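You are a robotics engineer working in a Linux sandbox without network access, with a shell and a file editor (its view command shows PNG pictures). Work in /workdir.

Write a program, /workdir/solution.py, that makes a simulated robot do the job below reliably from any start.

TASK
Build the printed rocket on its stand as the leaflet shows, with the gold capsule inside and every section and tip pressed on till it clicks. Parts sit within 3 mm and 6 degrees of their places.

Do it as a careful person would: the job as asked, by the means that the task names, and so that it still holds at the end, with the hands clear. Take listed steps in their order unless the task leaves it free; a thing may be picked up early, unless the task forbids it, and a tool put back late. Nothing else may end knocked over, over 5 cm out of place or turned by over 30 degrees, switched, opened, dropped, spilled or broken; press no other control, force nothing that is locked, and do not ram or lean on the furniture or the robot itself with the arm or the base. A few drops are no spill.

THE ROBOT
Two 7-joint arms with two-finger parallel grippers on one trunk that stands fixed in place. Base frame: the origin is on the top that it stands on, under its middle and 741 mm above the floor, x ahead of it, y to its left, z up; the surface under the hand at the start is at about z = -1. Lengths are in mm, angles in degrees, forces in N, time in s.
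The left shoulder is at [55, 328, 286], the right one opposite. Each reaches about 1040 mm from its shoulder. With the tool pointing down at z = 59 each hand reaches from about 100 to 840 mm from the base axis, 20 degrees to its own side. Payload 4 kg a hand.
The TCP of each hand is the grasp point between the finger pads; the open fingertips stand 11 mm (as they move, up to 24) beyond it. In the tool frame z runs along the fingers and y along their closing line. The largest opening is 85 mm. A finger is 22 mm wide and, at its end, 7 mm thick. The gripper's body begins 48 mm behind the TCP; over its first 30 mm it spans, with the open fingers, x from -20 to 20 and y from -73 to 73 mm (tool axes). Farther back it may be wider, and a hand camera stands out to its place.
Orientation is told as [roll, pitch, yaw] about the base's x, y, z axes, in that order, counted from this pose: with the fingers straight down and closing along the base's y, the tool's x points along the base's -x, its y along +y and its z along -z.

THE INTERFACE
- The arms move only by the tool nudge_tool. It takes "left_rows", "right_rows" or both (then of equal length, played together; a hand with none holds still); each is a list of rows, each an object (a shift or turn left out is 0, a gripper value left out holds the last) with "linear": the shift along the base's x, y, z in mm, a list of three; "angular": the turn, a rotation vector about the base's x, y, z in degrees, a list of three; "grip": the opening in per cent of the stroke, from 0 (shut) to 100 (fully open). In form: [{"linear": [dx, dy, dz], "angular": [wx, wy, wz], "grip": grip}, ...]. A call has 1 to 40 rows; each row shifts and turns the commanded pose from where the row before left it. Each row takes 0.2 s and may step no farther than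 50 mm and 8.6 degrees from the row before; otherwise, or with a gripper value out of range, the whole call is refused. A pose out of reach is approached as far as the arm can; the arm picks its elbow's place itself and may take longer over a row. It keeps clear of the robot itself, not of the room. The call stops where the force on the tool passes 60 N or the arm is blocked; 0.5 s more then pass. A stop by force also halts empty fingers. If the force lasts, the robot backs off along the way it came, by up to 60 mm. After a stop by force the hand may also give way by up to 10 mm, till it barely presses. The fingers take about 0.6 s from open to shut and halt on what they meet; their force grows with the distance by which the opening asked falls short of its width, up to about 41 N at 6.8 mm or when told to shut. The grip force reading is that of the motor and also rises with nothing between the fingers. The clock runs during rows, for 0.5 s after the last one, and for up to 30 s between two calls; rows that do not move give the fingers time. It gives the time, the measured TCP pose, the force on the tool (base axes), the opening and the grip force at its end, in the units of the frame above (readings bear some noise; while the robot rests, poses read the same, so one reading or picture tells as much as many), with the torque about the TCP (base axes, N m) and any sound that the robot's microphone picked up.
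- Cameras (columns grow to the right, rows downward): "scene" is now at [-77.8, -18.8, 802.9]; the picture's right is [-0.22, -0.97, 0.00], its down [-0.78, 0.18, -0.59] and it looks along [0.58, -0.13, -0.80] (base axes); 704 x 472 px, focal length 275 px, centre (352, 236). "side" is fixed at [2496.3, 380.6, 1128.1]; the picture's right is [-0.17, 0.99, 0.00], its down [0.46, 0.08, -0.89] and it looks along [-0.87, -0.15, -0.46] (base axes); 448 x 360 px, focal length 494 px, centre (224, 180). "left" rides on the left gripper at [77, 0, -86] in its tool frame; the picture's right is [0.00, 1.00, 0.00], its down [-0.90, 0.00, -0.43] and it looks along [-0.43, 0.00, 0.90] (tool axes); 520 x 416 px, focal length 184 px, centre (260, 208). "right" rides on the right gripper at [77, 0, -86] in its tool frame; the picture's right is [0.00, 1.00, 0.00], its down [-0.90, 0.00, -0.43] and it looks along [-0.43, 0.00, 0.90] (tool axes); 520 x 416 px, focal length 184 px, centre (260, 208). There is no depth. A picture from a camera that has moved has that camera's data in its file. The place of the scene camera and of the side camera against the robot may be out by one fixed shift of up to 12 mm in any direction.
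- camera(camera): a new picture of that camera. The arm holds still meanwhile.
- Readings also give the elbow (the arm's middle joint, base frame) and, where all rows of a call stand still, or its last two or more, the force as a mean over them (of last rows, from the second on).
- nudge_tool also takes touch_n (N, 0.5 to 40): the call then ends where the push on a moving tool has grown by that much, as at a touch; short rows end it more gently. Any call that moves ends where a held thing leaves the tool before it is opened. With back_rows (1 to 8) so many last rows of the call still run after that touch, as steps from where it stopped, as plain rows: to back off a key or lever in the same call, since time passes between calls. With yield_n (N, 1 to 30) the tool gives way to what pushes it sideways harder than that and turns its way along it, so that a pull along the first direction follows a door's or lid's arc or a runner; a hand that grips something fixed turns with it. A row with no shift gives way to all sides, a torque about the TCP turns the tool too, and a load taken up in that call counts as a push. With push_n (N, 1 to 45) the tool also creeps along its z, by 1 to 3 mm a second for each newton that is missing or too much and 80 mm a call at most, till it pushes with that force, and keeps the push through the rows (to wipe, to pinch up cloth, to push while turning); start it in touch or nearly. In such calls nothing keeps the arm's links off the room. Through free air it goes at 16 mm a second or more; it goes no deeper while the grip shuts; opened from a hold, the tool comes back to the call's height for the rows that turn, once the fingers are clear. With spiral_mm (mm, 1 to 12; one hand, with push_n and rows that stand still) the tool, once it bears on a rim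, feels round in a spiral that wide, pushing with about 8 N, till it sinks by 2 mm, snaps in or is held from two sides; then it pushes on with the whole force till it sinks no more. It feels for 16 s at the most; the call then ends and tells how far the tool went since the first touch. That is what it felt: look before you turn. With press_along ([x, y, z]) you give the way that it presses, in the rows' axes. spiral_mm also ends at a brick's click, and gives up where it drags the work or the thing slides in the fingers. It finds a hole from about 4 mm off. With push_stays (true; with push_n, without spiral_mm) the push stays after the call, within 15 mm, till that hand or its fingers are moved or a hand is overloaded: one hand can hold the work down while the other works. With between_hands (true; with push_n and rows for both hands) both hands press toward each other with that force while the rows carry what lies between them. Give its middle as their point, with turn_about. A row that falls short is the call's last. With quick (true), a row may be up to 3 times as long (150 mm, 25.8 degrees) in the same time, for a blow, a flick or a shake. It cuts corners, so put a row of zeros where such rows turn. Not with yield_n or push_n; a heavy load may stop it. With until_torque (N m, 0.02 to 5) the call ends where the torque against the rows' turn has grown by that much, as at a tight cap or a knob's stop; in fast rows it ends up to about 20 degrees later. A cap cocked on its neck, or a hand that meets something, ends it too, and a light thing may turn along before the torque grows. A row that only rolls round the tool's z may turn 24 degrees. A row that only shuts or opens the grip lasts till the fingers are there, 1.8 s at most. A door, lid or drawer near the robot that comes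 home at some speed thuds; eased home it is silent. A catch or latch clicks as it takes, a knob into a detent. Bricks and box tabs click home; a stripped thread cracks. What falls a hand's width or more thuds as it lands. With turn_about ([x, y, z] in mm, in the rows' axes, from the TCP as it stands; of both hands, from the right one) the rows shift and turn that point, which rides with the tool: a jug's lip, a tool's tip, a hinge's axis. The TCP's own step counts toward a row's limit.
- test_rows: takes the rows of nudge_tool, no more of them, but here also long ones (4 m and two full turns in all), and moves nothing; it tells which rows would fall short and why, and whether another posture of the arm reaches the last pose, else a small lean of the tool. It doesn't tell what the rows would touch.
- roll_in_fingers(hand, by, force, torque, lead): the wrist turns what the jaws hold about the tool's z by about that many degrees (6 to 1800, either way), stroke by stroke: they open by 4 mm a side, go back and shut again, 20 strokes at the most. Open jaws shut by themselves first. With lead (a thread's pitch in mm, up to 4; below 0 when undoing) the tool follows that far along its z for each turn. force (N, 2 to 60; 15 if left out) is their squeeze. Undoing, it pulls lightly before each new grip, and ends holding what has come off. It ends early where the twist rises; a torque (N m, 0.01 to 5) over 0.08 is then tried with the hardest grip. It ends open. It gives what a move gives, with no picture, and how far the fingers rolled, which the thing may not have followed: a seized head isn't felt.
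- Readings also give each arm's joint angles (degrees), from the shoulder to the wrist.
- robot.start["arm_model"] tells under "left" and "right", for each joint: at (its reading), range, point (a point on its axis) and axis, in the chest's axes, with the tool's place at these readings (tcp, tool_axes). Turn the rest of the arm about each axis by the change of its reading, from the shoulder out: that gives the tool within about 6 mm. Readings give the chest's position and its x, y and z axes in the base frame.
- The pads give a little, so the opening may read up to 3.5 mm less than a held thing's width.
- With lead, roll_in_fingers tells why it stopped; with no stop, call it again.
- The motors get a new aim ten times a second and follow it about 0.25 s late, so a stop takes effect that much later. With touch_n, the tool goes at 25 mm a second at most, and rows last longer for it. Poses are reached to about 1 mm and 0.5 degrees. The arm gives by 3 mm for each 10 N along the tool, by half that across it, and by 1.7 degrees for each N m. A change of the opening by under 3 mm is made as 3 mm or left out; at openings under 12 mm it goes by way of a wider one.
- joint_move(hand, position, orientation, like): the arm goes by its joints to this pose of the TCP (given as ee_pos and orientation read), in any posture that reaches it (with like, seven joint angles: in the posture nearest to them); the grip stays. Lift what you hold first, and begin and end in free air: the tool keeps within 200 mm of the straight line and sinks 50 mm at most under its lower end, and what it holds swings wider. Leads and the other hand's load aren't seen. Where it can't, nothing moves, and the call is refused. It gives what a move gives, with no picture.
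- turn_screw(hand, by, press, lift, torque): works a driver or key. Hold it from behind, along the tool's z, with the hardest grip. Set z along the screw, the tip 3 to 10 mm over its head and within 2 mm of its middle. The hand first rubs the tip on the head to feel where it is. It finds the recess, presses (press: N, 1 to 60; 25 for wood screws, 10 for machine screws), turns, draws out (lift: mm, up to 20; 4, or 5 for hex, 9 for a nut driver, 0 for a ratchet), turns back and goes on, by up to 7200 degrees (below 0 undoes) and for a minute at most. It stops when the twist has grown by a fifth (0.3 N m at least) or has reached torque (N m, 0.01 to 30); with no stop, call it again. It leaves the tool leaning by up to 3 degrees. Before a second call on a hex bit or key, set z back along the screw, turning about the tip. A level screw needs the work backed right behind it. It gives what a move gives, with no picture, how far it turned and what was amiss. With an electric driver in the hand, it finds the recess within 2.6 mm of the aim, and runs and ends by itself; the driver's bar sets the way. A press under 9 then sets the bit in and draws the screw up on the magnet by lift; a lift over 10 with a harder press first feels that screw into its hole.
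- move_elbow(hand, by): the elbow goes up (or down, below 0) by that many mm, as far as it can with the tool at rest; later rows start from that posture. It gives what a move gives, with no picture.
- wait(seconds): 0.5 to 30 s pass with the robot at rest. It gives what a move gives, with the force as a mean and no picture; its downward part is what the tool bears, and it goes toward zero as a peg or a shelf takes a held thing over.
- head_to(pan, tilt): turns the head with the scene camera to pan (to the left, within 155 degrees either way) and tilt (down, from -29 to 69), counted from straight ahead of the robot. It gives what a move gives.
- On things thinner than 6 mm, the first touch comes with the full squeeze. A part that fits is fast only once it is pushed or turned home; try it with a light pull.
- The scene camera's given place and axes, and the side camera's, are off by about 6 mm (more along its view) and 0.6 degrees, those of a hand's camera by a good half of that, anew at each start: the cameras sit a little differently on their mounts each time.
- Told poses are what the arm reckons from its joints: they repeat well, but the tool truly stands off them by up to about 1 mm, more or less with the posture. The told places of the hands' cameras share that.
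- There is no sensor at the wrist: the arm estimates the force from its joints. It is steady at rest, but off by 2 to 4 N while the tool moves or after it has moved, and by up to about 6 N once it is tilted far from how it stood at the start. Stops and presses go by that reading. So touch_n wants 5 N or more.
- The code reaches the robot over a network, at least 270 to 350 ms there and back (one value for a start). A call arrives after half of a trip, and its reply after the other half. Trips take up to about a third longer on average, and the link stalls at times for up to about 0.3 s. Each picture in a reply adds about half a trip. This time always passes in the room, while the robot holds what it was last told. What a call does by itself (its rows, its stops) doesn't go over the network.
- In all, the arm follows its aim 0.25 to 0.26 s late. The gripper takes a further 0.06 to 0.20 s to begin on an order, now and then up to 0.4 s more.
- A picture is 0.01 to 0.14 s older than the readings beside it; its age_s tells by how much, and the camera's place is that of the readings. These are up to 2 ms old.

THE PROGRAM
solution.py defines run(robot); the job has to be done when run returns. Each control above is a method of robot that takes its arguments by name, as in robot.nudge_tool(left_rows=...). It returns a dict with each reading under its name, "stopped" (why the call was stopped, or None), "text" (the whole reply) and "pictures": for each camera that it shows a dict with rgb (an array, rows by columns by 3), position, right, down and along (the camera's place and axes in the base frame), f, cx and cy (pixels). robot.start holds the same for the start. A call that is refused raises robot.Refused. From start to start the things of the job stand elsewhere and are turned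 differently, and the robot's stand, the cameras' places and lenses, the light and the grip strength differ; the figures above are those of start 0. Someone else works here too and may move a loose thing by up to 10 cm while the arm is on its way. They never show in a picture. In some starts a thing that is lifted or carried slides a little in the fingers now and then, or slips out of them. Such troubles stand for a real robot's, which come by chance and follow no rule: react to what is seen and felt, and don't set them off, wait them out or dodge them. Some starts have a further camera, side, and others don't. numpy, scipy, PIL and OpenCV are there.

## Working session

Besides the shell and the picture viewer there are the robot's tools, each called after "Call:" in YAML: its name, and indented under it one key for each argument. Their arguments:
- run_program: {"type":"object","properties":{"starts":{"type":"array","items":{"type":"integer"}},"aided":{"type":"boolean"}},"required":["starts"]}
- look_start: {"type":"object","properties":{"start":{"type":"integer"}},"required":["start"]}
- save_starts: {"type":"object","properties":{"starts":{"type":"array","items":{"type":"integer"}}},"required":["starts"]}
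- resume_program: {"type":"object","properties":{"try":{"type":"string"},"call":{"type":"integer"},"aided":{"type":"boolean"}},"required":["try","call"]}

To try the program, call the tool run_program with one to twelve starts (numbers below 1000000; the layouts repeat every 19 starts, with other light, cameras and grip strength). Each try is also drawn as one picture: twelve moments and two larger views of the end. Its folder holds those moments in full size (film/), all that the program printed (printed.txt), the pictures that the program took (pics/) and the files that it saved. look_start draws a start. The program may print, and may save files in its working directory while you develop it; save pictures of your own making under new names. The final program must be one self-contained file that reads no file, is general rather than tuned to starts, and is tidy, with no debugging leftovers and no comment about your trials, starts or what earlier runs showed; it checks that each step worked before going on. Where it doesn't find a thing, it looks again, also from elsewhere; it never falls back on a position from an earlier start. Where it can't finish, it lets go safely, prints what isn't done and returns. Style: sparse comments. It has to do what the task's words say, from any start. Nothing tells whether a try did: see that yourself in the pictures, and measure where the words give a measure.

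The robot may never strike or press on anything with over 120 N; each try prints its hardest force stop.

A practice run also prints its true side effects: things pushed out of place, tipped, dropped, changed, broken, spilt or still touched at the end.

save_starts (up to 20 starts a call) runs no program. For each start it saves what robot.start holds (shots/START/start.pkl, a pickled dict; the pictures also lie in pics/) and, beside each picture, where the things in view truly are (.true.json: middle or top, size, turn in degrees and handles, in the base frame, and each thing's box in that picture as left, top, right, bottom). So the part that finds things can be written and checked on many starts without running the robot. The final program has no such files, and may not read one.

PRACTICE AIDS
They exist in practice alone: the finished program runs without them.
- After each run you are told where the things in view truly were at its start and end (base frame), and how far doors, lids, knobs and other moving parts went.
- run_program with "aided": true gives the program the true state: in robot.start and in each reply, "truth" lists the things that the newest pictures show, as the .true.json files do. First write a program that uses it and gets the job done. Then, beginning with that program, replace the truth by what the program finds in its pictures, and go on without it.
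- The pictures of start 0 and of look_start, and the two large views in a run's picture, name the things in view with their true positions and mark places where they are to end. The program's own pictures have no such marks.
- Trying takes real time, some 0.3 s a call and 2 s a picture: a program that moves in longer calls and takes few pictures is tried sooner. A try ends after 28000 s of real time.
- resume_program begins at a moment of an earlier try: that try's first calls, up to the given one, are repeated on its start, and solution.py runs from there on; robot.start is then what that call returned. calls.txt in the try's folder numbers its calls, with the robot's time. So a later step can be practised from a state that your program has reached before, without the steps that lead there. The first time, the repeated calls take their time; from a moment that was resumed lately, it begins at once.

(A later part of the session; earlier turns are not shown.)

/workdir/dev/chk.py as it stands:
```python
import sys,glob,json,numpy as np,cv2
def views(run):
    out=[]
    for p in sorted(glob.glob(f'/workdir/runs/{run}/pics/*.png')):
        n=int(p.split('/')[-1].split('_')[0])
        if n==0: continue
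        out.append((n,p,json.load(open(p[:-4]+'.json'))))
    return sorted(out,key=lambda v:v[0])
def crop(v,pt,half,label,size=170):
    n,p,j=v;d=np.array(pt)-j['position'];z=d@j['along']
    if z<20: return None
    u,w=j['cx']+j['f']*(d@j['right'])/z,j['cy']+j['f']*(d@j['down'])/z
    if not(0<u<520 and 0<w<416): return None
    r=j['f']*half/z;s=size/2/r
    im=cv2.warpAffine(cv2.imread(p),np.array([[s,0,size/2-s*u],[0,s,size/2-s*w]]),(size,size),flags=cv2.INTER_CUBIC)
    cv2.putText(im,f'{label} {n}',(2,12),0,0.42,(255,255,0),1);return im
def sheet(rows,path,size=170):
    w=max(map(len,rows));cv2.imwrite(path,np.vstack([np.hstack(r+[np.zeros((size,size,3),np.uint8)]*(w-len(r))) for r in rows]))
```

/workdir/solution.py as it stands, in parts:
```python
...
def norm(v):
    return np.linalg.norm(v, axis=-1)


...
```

View /workdir/dev/a.png

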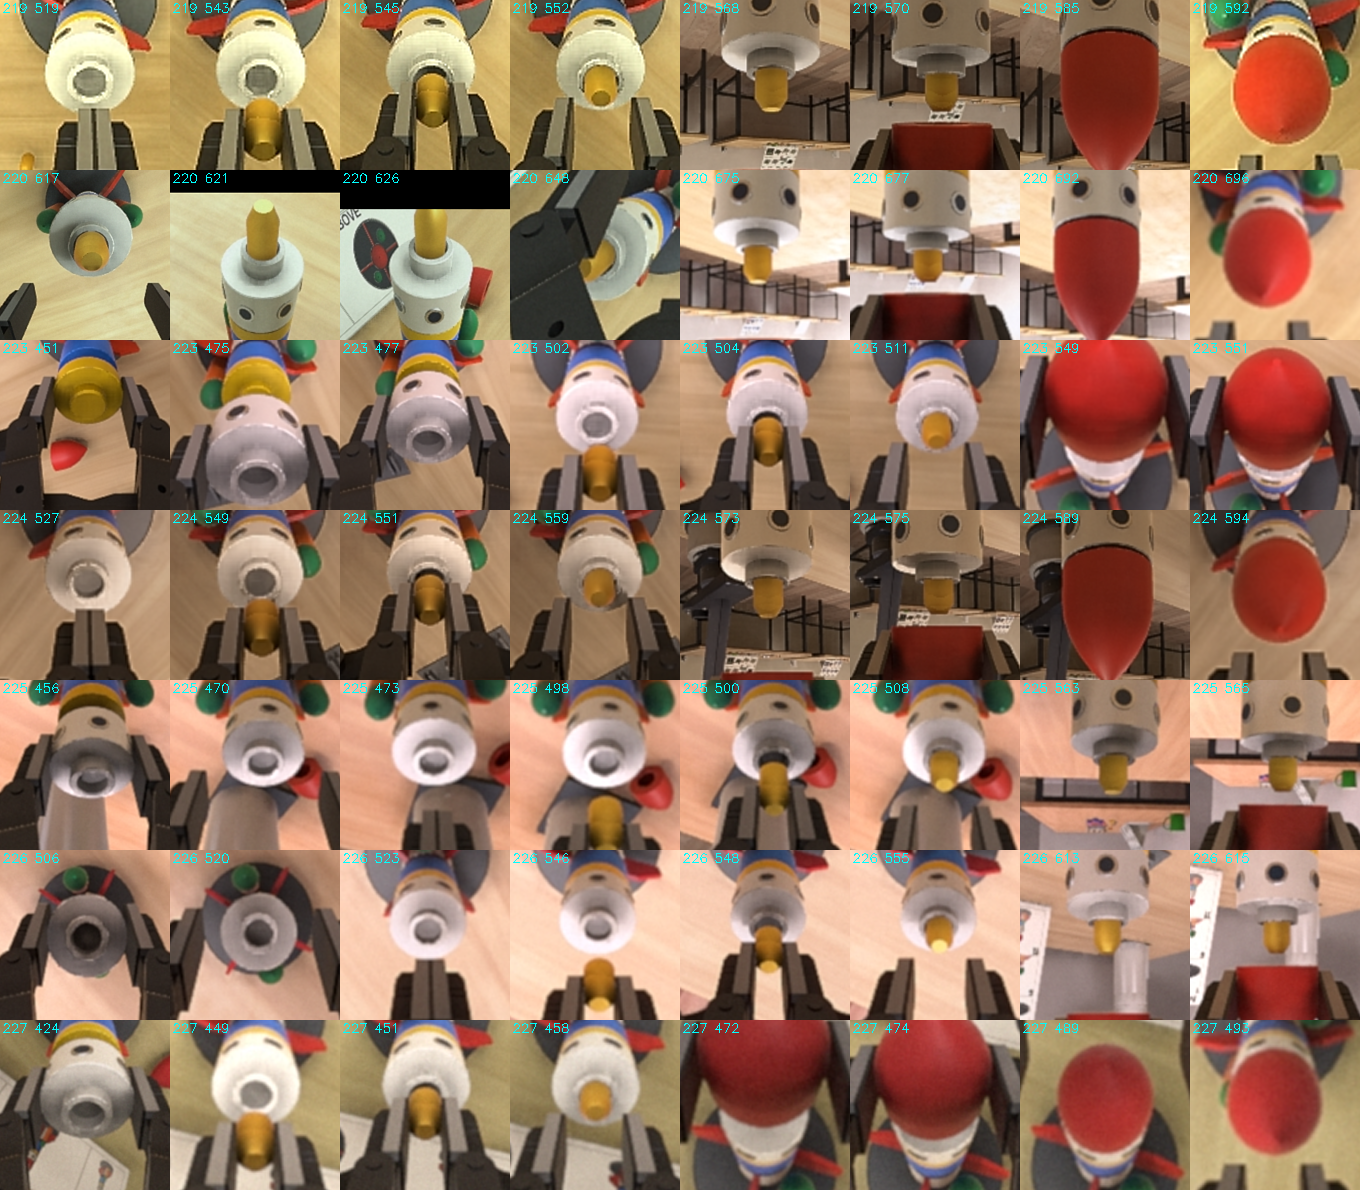

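View /workdir/dev/m0.png

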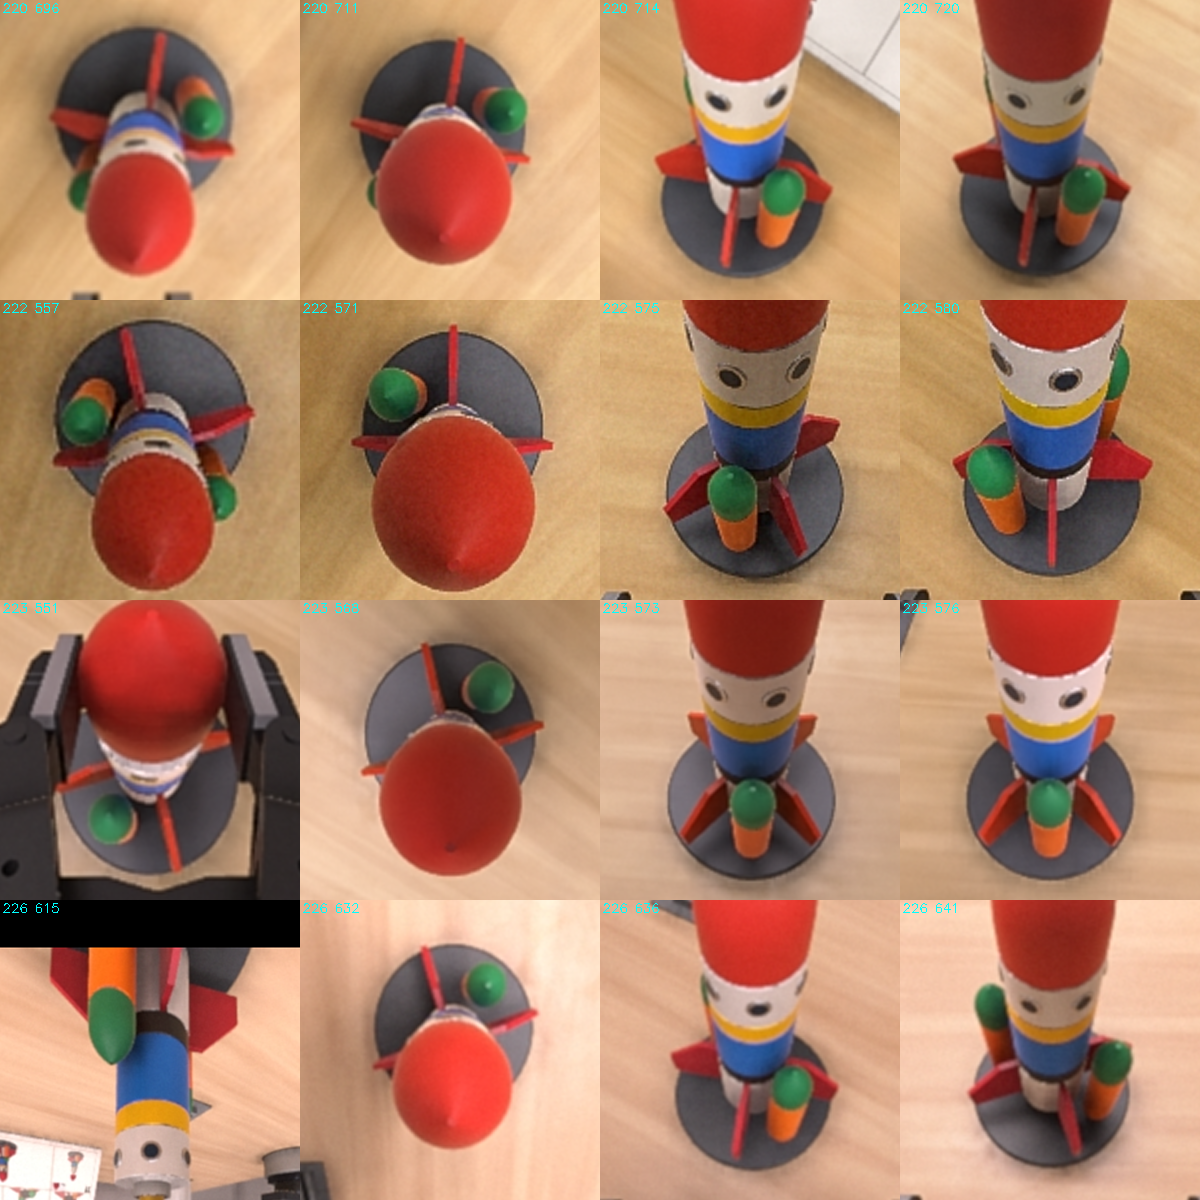

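Call:
run_program:
  starts: [229,230,231,232,233,234,235,236,237]

```text
start 229: the program ran to its end; ended at 1134 s after 545 calls; force stops 0; side effects: none; picture: runs/055_start229/film.png
truly, at the start (base frame, mm): rocket stand middle [623.0, -13.0, 20.0], turned 2.0 degrees; tail section middle [496.0, 27.0, 31.0], turned -9.0 degrees; fin middle [459.0, -179.0, 27.0], turned 28.0 degrees; fin middle [442.0, -146.0, 27.0], turned 28.0 degrees; fin middle [425.0, -113.0, 27.0], turned 28.0 degrees; fin middle [408.0, -81.0, 27.0], turned 28.0 degrees; capsule middle [572.0, 94.0, 12.0], turned -132.0 degrees; booster middle [952.0, -16.0, 37.0], turned -133.0 degrees; booster middle [873.0, -53.0, 37.0], turned 55.0 degrees; collar middle [281.0, -3.0, 11.0], turned -49.0 degrees; tank section middle [754.0, 15.0, 23.0], turned -174.0 degrees; band middle [683.0, -199.0, 11.0], turned 66.0 degrees; cabin section middle [592.0, -123.0, 18.0], turned 57.0 degrees; nose cone middle [878.0, 67.0, 21.0], turned -128.0 degrees; booster tip middle [299.0, -167.0, 10.0], turned 141.0 degrees; booster tip middle [247.0, -67.0, 10.0], turned 118.0 degrees
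truly, at the end (base frame, mm): rocket stand middle [624.0, -13.0, 20.0], turned 2.0 degrees; tail section middle [624.0, -12.0, 54.0], turned 2.0 degrees; fin middle [622.0, 27.0, 53.0], turned 92.0 degrees; fin middle [663.0, -10.0, 53.0], turned 2.0 degrees; fin middle [584.0, -14.0, 53.0], turned -178.0 degrees; fin middle [625.0, -52.0, 53.0], turned -88.0 degrees; booster middle [595.0, -43.0, 60.0], turned -131.0 degrees; booster middle [652.0, 18.0, 60.0], turned 73.0 degrees; collar middle [624.0, -12.0, 89.0], turned -31.0 degrees; tank section middle [624.0, -12.0, 115.0], turned -157.0 degrees; band middle [624.0, -12.0, 142.0], turned 68.0 degrees; cabin section middle [624.0, -12.0, 163.0], turned 59.0 degrees; nose cone middle [624.0, -12.0, 203.0], turned 137.0 degrees; booster tip middle [652.0, 18.0, 105.0], turned -49.0 degrees; booster tip middle [595.0, -43.0, 105.0], turned -99.0 degrees; leaflet middle [553.0, 284.0, 134.0], turned -13.0 degrees
The rocket is built.

start 230: the program ran to its end; ended at 1087 s after 541 calls; force stops 0; side effects: none; picture: runs/055_start230/film.png
truly, at the start (base frame, mm): rocket stand middle [546.0, -171.0, 10.0], turned 66.0 degrees; tail section middle [374.0, -207.0, 20.0], turned -174.0 degrees; fin middle [297.0, -125.0, 17.0], turned 23.0 degrees; fin middle [282.0, -88.0, 17.0], turned 23.0 degrees; fin middle [266.0, -51.0, 17.0], turned 23.0 degrees; fin middle [250.0, -15.0, 17.0], turned 23.0 degrees; capsule middle [700.0, -136.0, 3.0], turned 74.0 degrees; booster middle [930.0, -69.0, 25.0], turned -161.0 degrees; booster middle [853.0, -12.0, 25.0], turned 83.0 degrees; collar middle [700.0, -9.0, 2.0], turned 100.0 degrees; tank section middle [796.0, -44.0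, 13.0], turned 122.0 degrees; band middle [398.0, 42.0, 2.0], turned 13.0 degrees; cabin section middle [607.0, -37.0, 8.0], turned -125.0 degrees; nose cone middle [861.0, -196.0, 11.0], turned 37.0 degrees; booster tip middle [508.0, -37.0, 1.0], turned 171.0 degrees; booster tip middle [254.0, 159.0, 1.0], turned 131.0 degrees
truly, at the end (base frame, mm): rocket stand middle [546.0, -171.0, 10.0], turned 66.0 degrees; tail section middle [546.0, -170.0, 41.0], turned 156.0 degrees; fin middle [579.0, -185.0, 39.0], turned -24.0 degrees; fin middle [561.0, -138.0, 39.0], turned 66.0 degrees; fin middle [532.0, -203.0, 39.0], turned -114.0 degrees; fin middle [514.0, -156.0, 39.0], turned 156.0 degrees; capsule middle [547.0, -170.0, 159.0], turned 108.0 degrees; booster middle [559.0, -206.0, 46.0], turned -65.0 degrees; booster middle [533.0, -136.0, 46.0], turned 0.0 degrees; collar middle [546.0, -170.0, 72.0], turned 91.0 degrees; tank section middle [546.0, -170.0, 96.0], turned 173.0 degrees; band middle [546.0, -170.0, 120.0], turned -41.0 degrees; cabin section middle [546.0, -170.0, 139.0], turned -149.0 degrees; nose cone middle [546.0, -170.0, 175.0], turned 1.0 degrees; booster tip middle [533.0, -136.0, 87.0], turned 123.0 degrees; booster tip middle [559.0, -206.0, 86.0], turned -55.0 degrees
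fin: it slipped out of the fingers
The rocket is built.

start 231: the program ran to its end; ended at 947 s after 494 calls; force stops 0; side effects: none; picture: runs/055_start231/film.png
truly, at the start (base frame, mm): rocket stand middle [495.0, -110.0, 10.0], turned 31.0 degrees; tail section middle [108.0, -36.0, 20.0], turned -100.0 degrees; fin middle [335.0, -84.0, 17.0], turned -2.0 degrees; fin middle [336.0, -45.0, 17.0], turned -2.0 degrees; fin middle [337.0, -6.0, 17.0], turned -2.0 degrees; fin middle [339.0, 33.0, 17.0], turned -2.0 degrees; capsule middle [762.0, -125.0, 3.0], turned 70.0 degrees; booster middle [712.0, -77.0, 25.0], turned -21.0 degrees; booster middle [890.0, -1.0, 25.0], turned -122.0 degrees; collar middle [258.0, 77.0, 2.0], turned -170.0 degrees; tank section middle [637.0, 1.0, 13.0], turned -118.0 degrees; band middle [558.0, 25.0, 2.0], turned -132.0 degrees; cabin section middle [737.0, 58.0, 8.0], turned -169.0 degrees; nose cone middle [780.0, 207.0, 11.0], turned 4.0 degrees; booster tip middle [206.0, -80.0, 1.0], turned 154.0 degrees; booster tip middle [397.0, -257.0, 1.0], turned 115.0 degrees
truly, at the end (base frame, mm): rocket stand middle [496.0, -110.0, 10.0], turned 31.0 degrees; tail section middle [496.0, -110.0, 41.0], turned -149.0 degrees; fin middle [527.0, -91.0, 40.0], turned 31.0 degrees; fin middle [465.0, -128.0, 40.0], turned -149.0 degrees; fin middle [515.0, -141.0, 40.0], turned -59.0 degrees; fin middle [478.0, -79.0, 40.0], turned 121.0 degrees; booster middle [486.0, -146.0, 47.0], turned 24.0 degrees; booster middle [505.0, -74.0, 47.0], turned 133.0 degrees; collar middle [496.0, -110.0, 72.0], turned 116.0 degrees; tank section middle [496.0, -110.0, 97.0], turned -147.0 degrees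; band middle [496.0, -110.0, 121.0], turned -161.0 degrees; cabin section middle [496.0, -110.0, 140.0], turned -167.0 degrees; nose cone middle [496.0, -110.0, 176.0], turned 1.0 degrees; booster tip middle [505.0, -74.0, 87.0], turned 94.0 degrees; booster tip middle [486.0, -146.0, 87.0], turned -71.0 degrees; leaflet middle [429.0, 238.0, 122.0], turned 0.0 degrees
The rocket is built.

start 232: the program ran to its end; ended at 951 s after 512 calls; force stops 0; side effects: none; picture: runs/055_start232/film.png
truly, at the start (base frame, mm): rocket stand middle [613.0, 149.0, 19.0], turned 3.0 degrees; tail section middle [454.0, -46.0, 30.0], turned -54.0 degrees; fin middle [304.0, -131.0, 26.0], turned 13.0 degrees; fin middle [296.0, -94.0, 26.0], turned 13.0 degrees; fin middle [287.0, -57.0, 26.0], turned 13.0 degrees; fin middle [279.0, -20.0, 26.0], turned 13.0 degrees; capsule middle [577.0, -74.0, 12.0], turned -33.0 degrees; booster middle [808.0, 295.0, 36.0], turned -105.0 degrees; booster middle [728.0, 69.0, 36.0], turned -90.0 degrees; collar middle [403.0, 176.0, 10.0], turned 176.0 degrees; tank section middle [488.0, 194.0, 23.0], turned -74.0 degrees; band middle [792.0, 73.0, 10.0], turned -29.0 degrees; cabin section middle [726.0, -35.0, 17.0], turned -119.0 degrees; nose cone middle [746.0, 141.0, 21.0], turned -85.0 degrees; booster tip middle [460.0, -112.0, 9.0], turned 61.0 degrees; booster tip middle [458.0, 58.0, 9.0], turned -110.0 degrees
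truly, at the end (base frame, mm): rocket stand middle [614.0, 149.0, 19.0], turned 3.0 degrees; tail section middle [614.0, 149.0, 53.0], turned 3.0 degrees; fin middle [616.0, 110.0, 51.0], turned -87.0 degrees; fin middle [613.0, 188.0, 51.0], turned 93.0 degrees; fin middle [653.0, 151.0, 51.0], turned 3.0 degrees; fin middle [576.0, 147.0, 51.0], turned -177.0 degrees; capsule middle [614.0, 149.0, 181.0], turned 2.0 degrees; booster middle [641.0, 180.0, 59.0], turned -120.0 degrees; booster middle [587.0, 119.0, 59.0], turned -28.0 degrees; collar middle [614.0, 149.0, 86.0], turned -166.0 degrees; tank section middle [614.0, 149.0, 112.0], turned -131.0 degrees; band middle [614.0, 149.0, 138.0], turned 33.0 degrees; cabin section middle [614.0, 149.0, 159.0], turned -71.0 degrees; nose cone middle [614.0, 149.0, 198.0], turned -178.0 degrees; booster tip middle [641.0, 180.0, 102.0], turned -105.0 degrees; booster tip middle [587.0, 119.0, 102.0], turned -106.0 degrees
The rocket is built.

start 233: the program ran to its end; ended at 1035 s after 531 calls; force stops 0; side effects: none; picture: runs/055_start233/film.png
truly, at the start (base frame, mm): rocket stand middle [395.0, -86.0, 13.0], turned -96.0 degrees; tail section middle [308.0, -277.0, 23.0], turned 80.0 degrees; fin middle [235.0, -119.0, 19.0], turned 0.0 degrees; fin middle [235.0, -84.0, 19.0], turned 0.0 degrees; fin middle [235.0, -49.0, 19.0], turned 0.0 degrees; fin middle [235.0, -13.0, 19.0], turned 0.0 degrees; capsule middle [750.0, -338.0, 5.0], turned 117.0 degrees; booster middle [498.0, -27.0, 29.0], turned 158.0 degrees; booster middle [596.0, -331.0, 29.0], turned -46.0 degrees; collar middle [98.0, -134.0, 4.0], turned -60.0 degrees; tank section middle [327.0,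 -209.0, 16.0], turned -17.0 degrees; band middle [562.0, -69.0, 4.0], turned 43.0 degrees; cabin section middle [668.0, -52.0, 11.0], turned 136.0 degrees; nose cone middle [553.0, -156.0, 14.0], turned -160.0 degrees; booster tip middle [232.0, -239.0, 2.0], turned -49.0 degrees; booster tip middle [120.0, -54.0, 2.0], turned -177.0 degrees
truly, at the end (base frame, mm): rocket stand middle [395.0, -85.0, 13.0], turned -96.0 degrees; tail section middle [395.0, -85.0, 47.0], turned 83.0 degrees; fin middle [390.0, -124.0, 45.0], turned -97.0 degrees; fin middle [434.0, -90.0, 45.0], turned -7.0 degrees; fin middle [399.0, -46.0, 45.0], turned 83.0 degrees; fin middle [356.0, -81.0, 45.0], turned 173.0 degrees; capsule middle [395.0, -86.0, 177.0], turned -160.0 degrees; booster middle [369.0, -53.0, 53.0], turned 134.0 degrees; booster middle [420.0, -117.0, 53.0], turned -51.0 degrees; collar middle [395.0, -85.0, 81.0], turned -126.0 degrees; tank section middle [395.0, -85.0, 107.0], turned -69.0 degrees; band middle [395.0, -85.0, 133.0], turned 36.0 degrees; cabin section middle [395.0, -85.0, 154.0], turned -156.0 degrees; nose cone middle [395.0, -85.0, 194.0], turned -145.0 degrees; booster tip middle [369.0, -53.0, 97.0], turned 139.0 degrees; booster tip middle [420.0, -117.0, 97.0], turned -22.0 degrees
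booster: it slipped out of the fingers
nose: it slipped out of the fingers
The rocket is built.

start 234: the program ran to its end; ended at 1070 s after 550 calls; force stops 0; side effects: none; picture: runs/055_start234/film.png
truly, at the start (base frame, mm): rocket stand middle [568.0, -46.0, 16.0], turned -123.0 degrees; tail section middle [239.0, 112.0, 26.0], turned -14.0 degrees; fin middle [258.0, -84.0, 23.0], turned 2.0 degrees; fin middle [257.0, -47.0, 23.0], turned 2.0 degrees; fin middle [256.0, -10.0, 23.0], turned 2.0 degrees; fin middle [254.0, 27.0, 23.0], turned 2.0 degrees; capsule middle [705.0, -133.0, 9.0], turned -14.0 degrees; booster middle [503.0, -201.0, 31.0], turned -154.0 degrees; booster middle [826.0, -87.0, 31.0], turned -62.0 degrees; collar middle [408.0, -86.0, 7.0], turned -164.0 degrees; tank section middle [426.0, -172.0, 19.0], turned -144.0 degrees; band middle [892.0, -132.0, 7.0], turned 61.0 degrees; cabin section middle [707.0, -212.0, 14.0], turned -166.0 degrees; nose cone middle [704.0, 7.0, 17.0], turned 83.0 degrees; booster tip middle [581.0, 65.0, 6.0], turned -108.0 degrees; booster tip middle [448.0, 57.0, 6.0], turned 162.0 degrees
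truly, at the end (base frame, mm): rocket stand middle [568.0, -45.0, 16.0], turned -123.0 degrees; tail section middle [568.0, -45.0, 48.0], turned -32.0 degrees; fin middle [599.0, -65.0, 46.0], turned -32.0 degrees; fin middle [548.0, -76.0, 46.0], turned -122.0 degrees; fin middle [537.0, -25.0, 46.0], turned 148.0 degrees; capsule middle [568.0, -45.0, 170.0], turned 14.0 degrees; booster middle [576.0, -83.0, 53.0], turned -170.0 degrees; booster middle [559.0, -8.0, 53.0], turned -138.0 degrees; collar middle [568.0, -45.0, 79.0], turned 163.0 degrees; tank section middle [568.0, -45.0, 104.0], turned -56.0 degrees; band middle [568.0, -45.0, 129.0], turned 59.0 degrees; cabin section middle [568.0, -45.0, 149.0], turned -153.0 degrees; nose cone middle [568.0, -45.0, 186.0], turned -167.0 degrees; booster tip middle [559.0, -8.0, 94.0], turned 167.0 degrees; booster tip middle [576.0, -83.0, 94.0], turned -88.0 degrees; leaflet middle [559.0, 259.0, 124.0], turned 10.0 degrees
The rocket is built.

start 235: the program ran to its end; ended at 1112 s after 527 calls; force stops 0; side effects: none; picture: runs/055_start235/film.png
truly, at the start (base frame, mm): rocket stand middle [420.0, 75.0, 14.0], turned 174.0 degrees; tail section middle [93.0, -39.0, 23.0], turned 146.0 degrees; fin middle [262.0, -54.0, 20.0], turned -15.0 degrees; fin middle [273.0, -16.0, 20.0], turned -15.0 degrees; fin middle [283.0, 23.0, 20.0], turned -15.0 degrees; fin middle [293.0, 62.0, 20.0], turned -15.0 degrees; capsule middle [510.0, -40.0, 7.0], turned 90.0 degrees; booster middle [660.0, 200.0, 28.0], turned 98.0 degrees; booster middle [738.0, 104.0, 28.0], turned -25.0 degrees; collar middle [527.0, -99.0, 6.0], turned -54.0 degrees; tank section middle [629.0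, -18.0, 16.0], turned 112.0 degrees; band middle [649.0, 98.0, 6.0], turned -67.0 degrees; cabin section middle [588.0, -172.0, 12.0], turned 144.0 degrees; nose cone middle [809.0, -30.0, 15.0], turned 61.0 degrees; booster tip middle [447.0, -66.0, 5.0], turned -45.0 degrees; booster tip middle [484.0, -176.0, 5.0], turned -56.0 degrees
truly, at the end (base frame, mm): rocket stand middle [421.0, 76.0, 14.0], turned 174.0 degrees; tail section middle [421.0, 76.0, 44.0], turned 83.0 degrees; fin middle [386.0, 80.0, 42.0], turned 173.0 degrees; fin middle [425.0, 110.0, 42.0], turned 83.0 degrees; fin middle [417.0, 42.0, 42.0], turned -97.0 degrees; fin middle [455.0, 72.0, 42.0], turned -6.0 degrees; capsule middle [421.0, 76.0, 158.0], turned 113.0 degrees; booster middle [449.0, 99.0, 49.0], turned 93.0 degrees; booster middle [392.0, 53.0, 49.0], turned -16.0 degrees; collar middle [421.0, 76.0, 74.0], turned -46.0 degrees; tank section middle [421.0, 76.0, 97.0], turned 136.0 degrees; band middle [421.0, 76.0, 120.0], turned -59.0 degrees; cabin section middle [421.0, 76.0, 139.0], turned -163.0 degrees; nose cone middle [421.0, 76.0, 174.0], turned 69.0 degrees; booster tip middle [392.0, 53.0, 87.0], turned 172.0 degrees; booster tip middle [449.0, 99.0, 87.0], turned -130.0 degrees
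tail: the tail is not where it seemed to be
The rocket is built.

start 236: the program ran to its end; ended at 933 s after 488 calls; force stops 0; side effects: none; picture: runs/055_start236/film.png
truly, at the start (base frame, mm): rocket stand middle [524.0, 26.0, 16.0], turned 107.0 degrees; tail section middle [364.0, 68.0, 26.0], turned -142.0 degrees; fin middle [274.0, -31.0, 22.0], turned 26.0 degrees; fin middle [259.0, 0.0, 22.0], turned 26.0 degrees; fin middle [243.0, 32.0, 22.0], turned 26.0 degrees; fin middle [227.0, 63.0, 22.0], turned 26.0 degrees; capsule middle [724.0, -205.0, 9.0], turned 105.0 degrees; booster middle [794.0, -114.0, 31.0], turned -35.0 degrees; booster middle [661.0, -28.0, 31.0], turned -137.0 degrees; collar middle [370.0, -260.0, 7.0], turned -82.0 degrees; tank section middle [647.0, -223.0, 19.0], turned -144.0 degrees; band middle [824.0, -42.0, 7.0], turned 67.0 degrees; cabin section middle [368.0, -72.0, 14.0], turned -137.0 degrees; nose cone middle [567.0, -122.0, 17.0], turned -113.0 degrees; booster tip middle [132.0, -132.0, 6.0], turned 83.0 degrees; booster tip middle [164.0, 26.0, 6.0], turned -6.0 degrees
truly, at the end (base frame, mm): rocket stand middle [524.0, 27.0, 16.0], turned 107.0 degrees; tail section middle [525.0, 27.0, 48.0], turned -163.0 degrees; fin middle [560.0, 38.0, 46.0], turned 17.0 degrees; fin middle [536.0, -8.0, 46.0], turned -73.0 degrees; fin middle [514.0, 62.0, 46.0], turned 107.0 degrees; fin middle [489.0, 16.0, 46.0], turned -163.0 degrees; booster middle [559.0, 9.0, 53.0], turned 74.0 degrees; booster middle [491.0, 45.0, 53.0], turned 166.0 degrees; collar middle [525.0, 27.0, 79.0], turned -65.0 degrees; tank section middle [525.0, 27.0, 104.0], turned -141.0 degrees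; band middle [525.0, 27.0, 129.0], turned 85.0 degrees; cabin section middle [525.0, 27.0, 149.0], turned -104.0 degrees; nose cone middle [525.0, 27.0, 186.0], turned 153.0 degrees; booster tip middle [491.0, 45.0, 94.0], turned 141.0 degrees; booster tip middle [559.0, 9.0, 95.0], turned -46.0 degrees; leaflet middle [500.0, 295.0, 128.0], turned 13.0 degrees
The rocket is built.

start 237: the program ran to its end; ended at 992 s after 491 calls; force stops 0; side effects: none; picture: runs/055_start237/film.png
truly, at the start (base frame, mm): rocket stand middle [457.0, -4.0, 13.0], turned -83.0 degrees; tail section middle [283.0, -237.0, 23.0], turned -12.0 degrees; fin middle [352.0, -57.0, 20.0], turned 31.0 degrees; fin middle [334.0, -27.0, 20.0], turned 31.0 degrees; fin middle [315.0, 4.0, 20.0], turned 31.0 degrees; fin middle [297.0, 35.0, 20.0], turned 31.0 degrees; capsule middle [654.0, 33.0, 6.0], turned 79.0 degrees; booster middle [453.0, 151.0, 28.0], turned 1.0 degrees; booster middle [842.0, 19.0, 28.0], turned -177.0 degrees; collar middle [394.0, 128.0, 5.0], turned -157.0 degrees; tank section middle [589.0, 62.0, 16.0], turned 142.0 degrees; band middle [667.0, -95.0, 5.0], turned -111.0 degrees; cabin section middle [780.0, 67.0, 11.0], turned -165.0 degrees; nose cone middle [745.0, -6.0, 14.0], turned -68.0 degrees; booster tip middle [518.0, 131.0, 4.0], turned 27.0 degrees; booster tip middle [314.0, -122.0, 4.0], turned 167.0 degrees
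truly, at the end (base frame, mm): rocket stand middle [458.0, -4.0, 13.0], turned -83.0 degrees; tail section middle [458.0, -3.0, 44.0], turned -83.0 degrees; fin middle [454.0, 33.0, 43.0], turned 97.0 degrees; fin middle [422.0, -8.0, 43.0], turned -173.0 degrees; fin middle [494.0, 1.0, 43.0], turned 7.0 degrees; fin middle [463.0, -39.0, 43.0], turned -83.0 degrees; booster middle [488.0, -26.0, 50.0], turned -81.0 degrees; booster middle [428.0, 19.0, 50.0], turned 131.0 degrees; collar middle [458.0, -3.0, 76.0], turned -179.0 degrees; tank section middle [458.0, -3.0, 100.0], turned 164.0 degrees; band middle [458.0, -3.0, 124.0], turned -74.0 degrees; cabin section middle [458.0, -3.0, 143.0], turned -174.0 degrees; nose cone middle [458.0, -3.0, 180.0], turned 67.0 degrees; booster tip middle [488.0, -26.0, 90.0], turned -55.0 degrees; booster tip middle [428.0, 19.0, 90.0], turned -161.0 degrees; leaflet middle [483.0, 315.0, 134.0], turned 14.0 degrees
The rocket is built.
```

```bash
cd /workdir/dev && python3 - <<'EOF'
from chk import *
cab={229:(624,-12,163),231:(496,-110,140),236:(525,27,149),237:(458,-3,143)}
rows=[]
for s,p in cab.items():
    p=np.array(p)+(0,0,20);V=views(f'055_start{s}')
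    near=[v for v in V[:-3] if np.linalg.norm(p-v[2]['position'])<215]
    rows.append([c for c in (crop(v,p,42,s,200) for v in near) if c is not None][-6:])
rows.append([c for c in (crop(v,(568,-45,70),85,234,200) for v in views('055_start234')[-6:]) if c is not None])
sheet(rows,'a.png',200)
EOF
cd /workdir; md5sum solution.py runs/054_start219/solution.py runs/055_start237/solution.py; cat runs/054_*/printed.txt runs/055_*/printed.txt | sed 's/^[a-z]*: //' | sort | uniq -c; grep -l slipped runs/054_*/printed.txt runs/055_*/printed.txt | wc -l; grep -n "#" solution.py | grep -v -e "-----" | cut -c1-170
```

```text
56120a4fe9a46ed56cf0ac683ee59c87  solution.py
56120a4fe9a46ed56cf0ac683ee59c87  runs/054_start219/solution.py
56120a4fe9a46ed56cf0ac683ee59c87  runs/055_start237/solution.py
     19 The rocket is built.
     16 it slipped out of the fingers
      2 the right camera does not show the stand as expected
      1 the tail is not where it seemed to be
8
223:# Per part: the top of the flank that can be held, and how much of that flank has to stay free to seat it.
1173:        # A poor view that does not speak against a well-known pose leaves it as it is.
1379:# How a part goes onto its base, and the force with which the fingers that hold it push it down.
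1395:# Places spread over the table for the hand cameras to look at.
1768:            # A lying tip is stood up on the rim of its base, from where it rights itself.
```

View /workdir/dev/a.png

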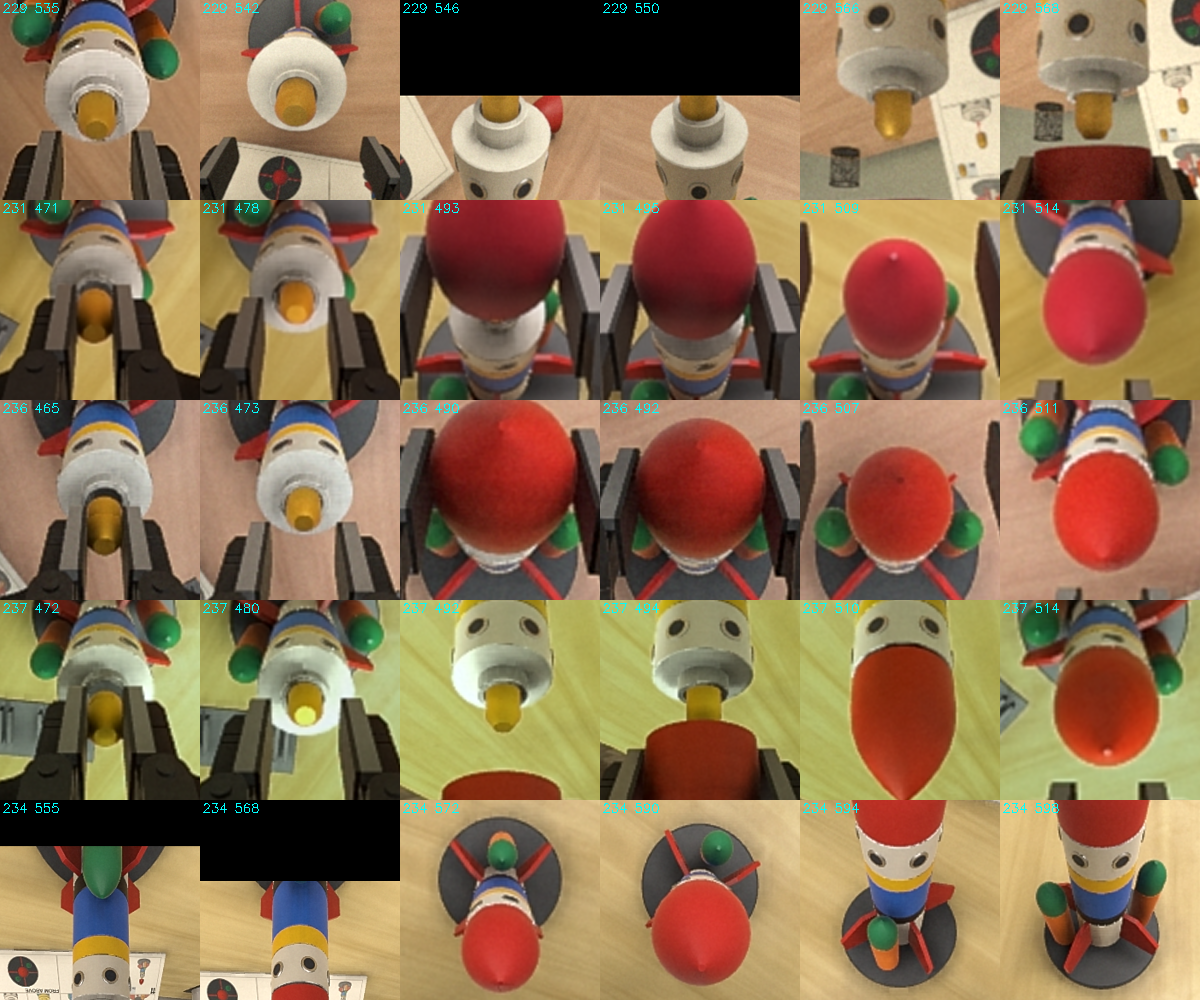

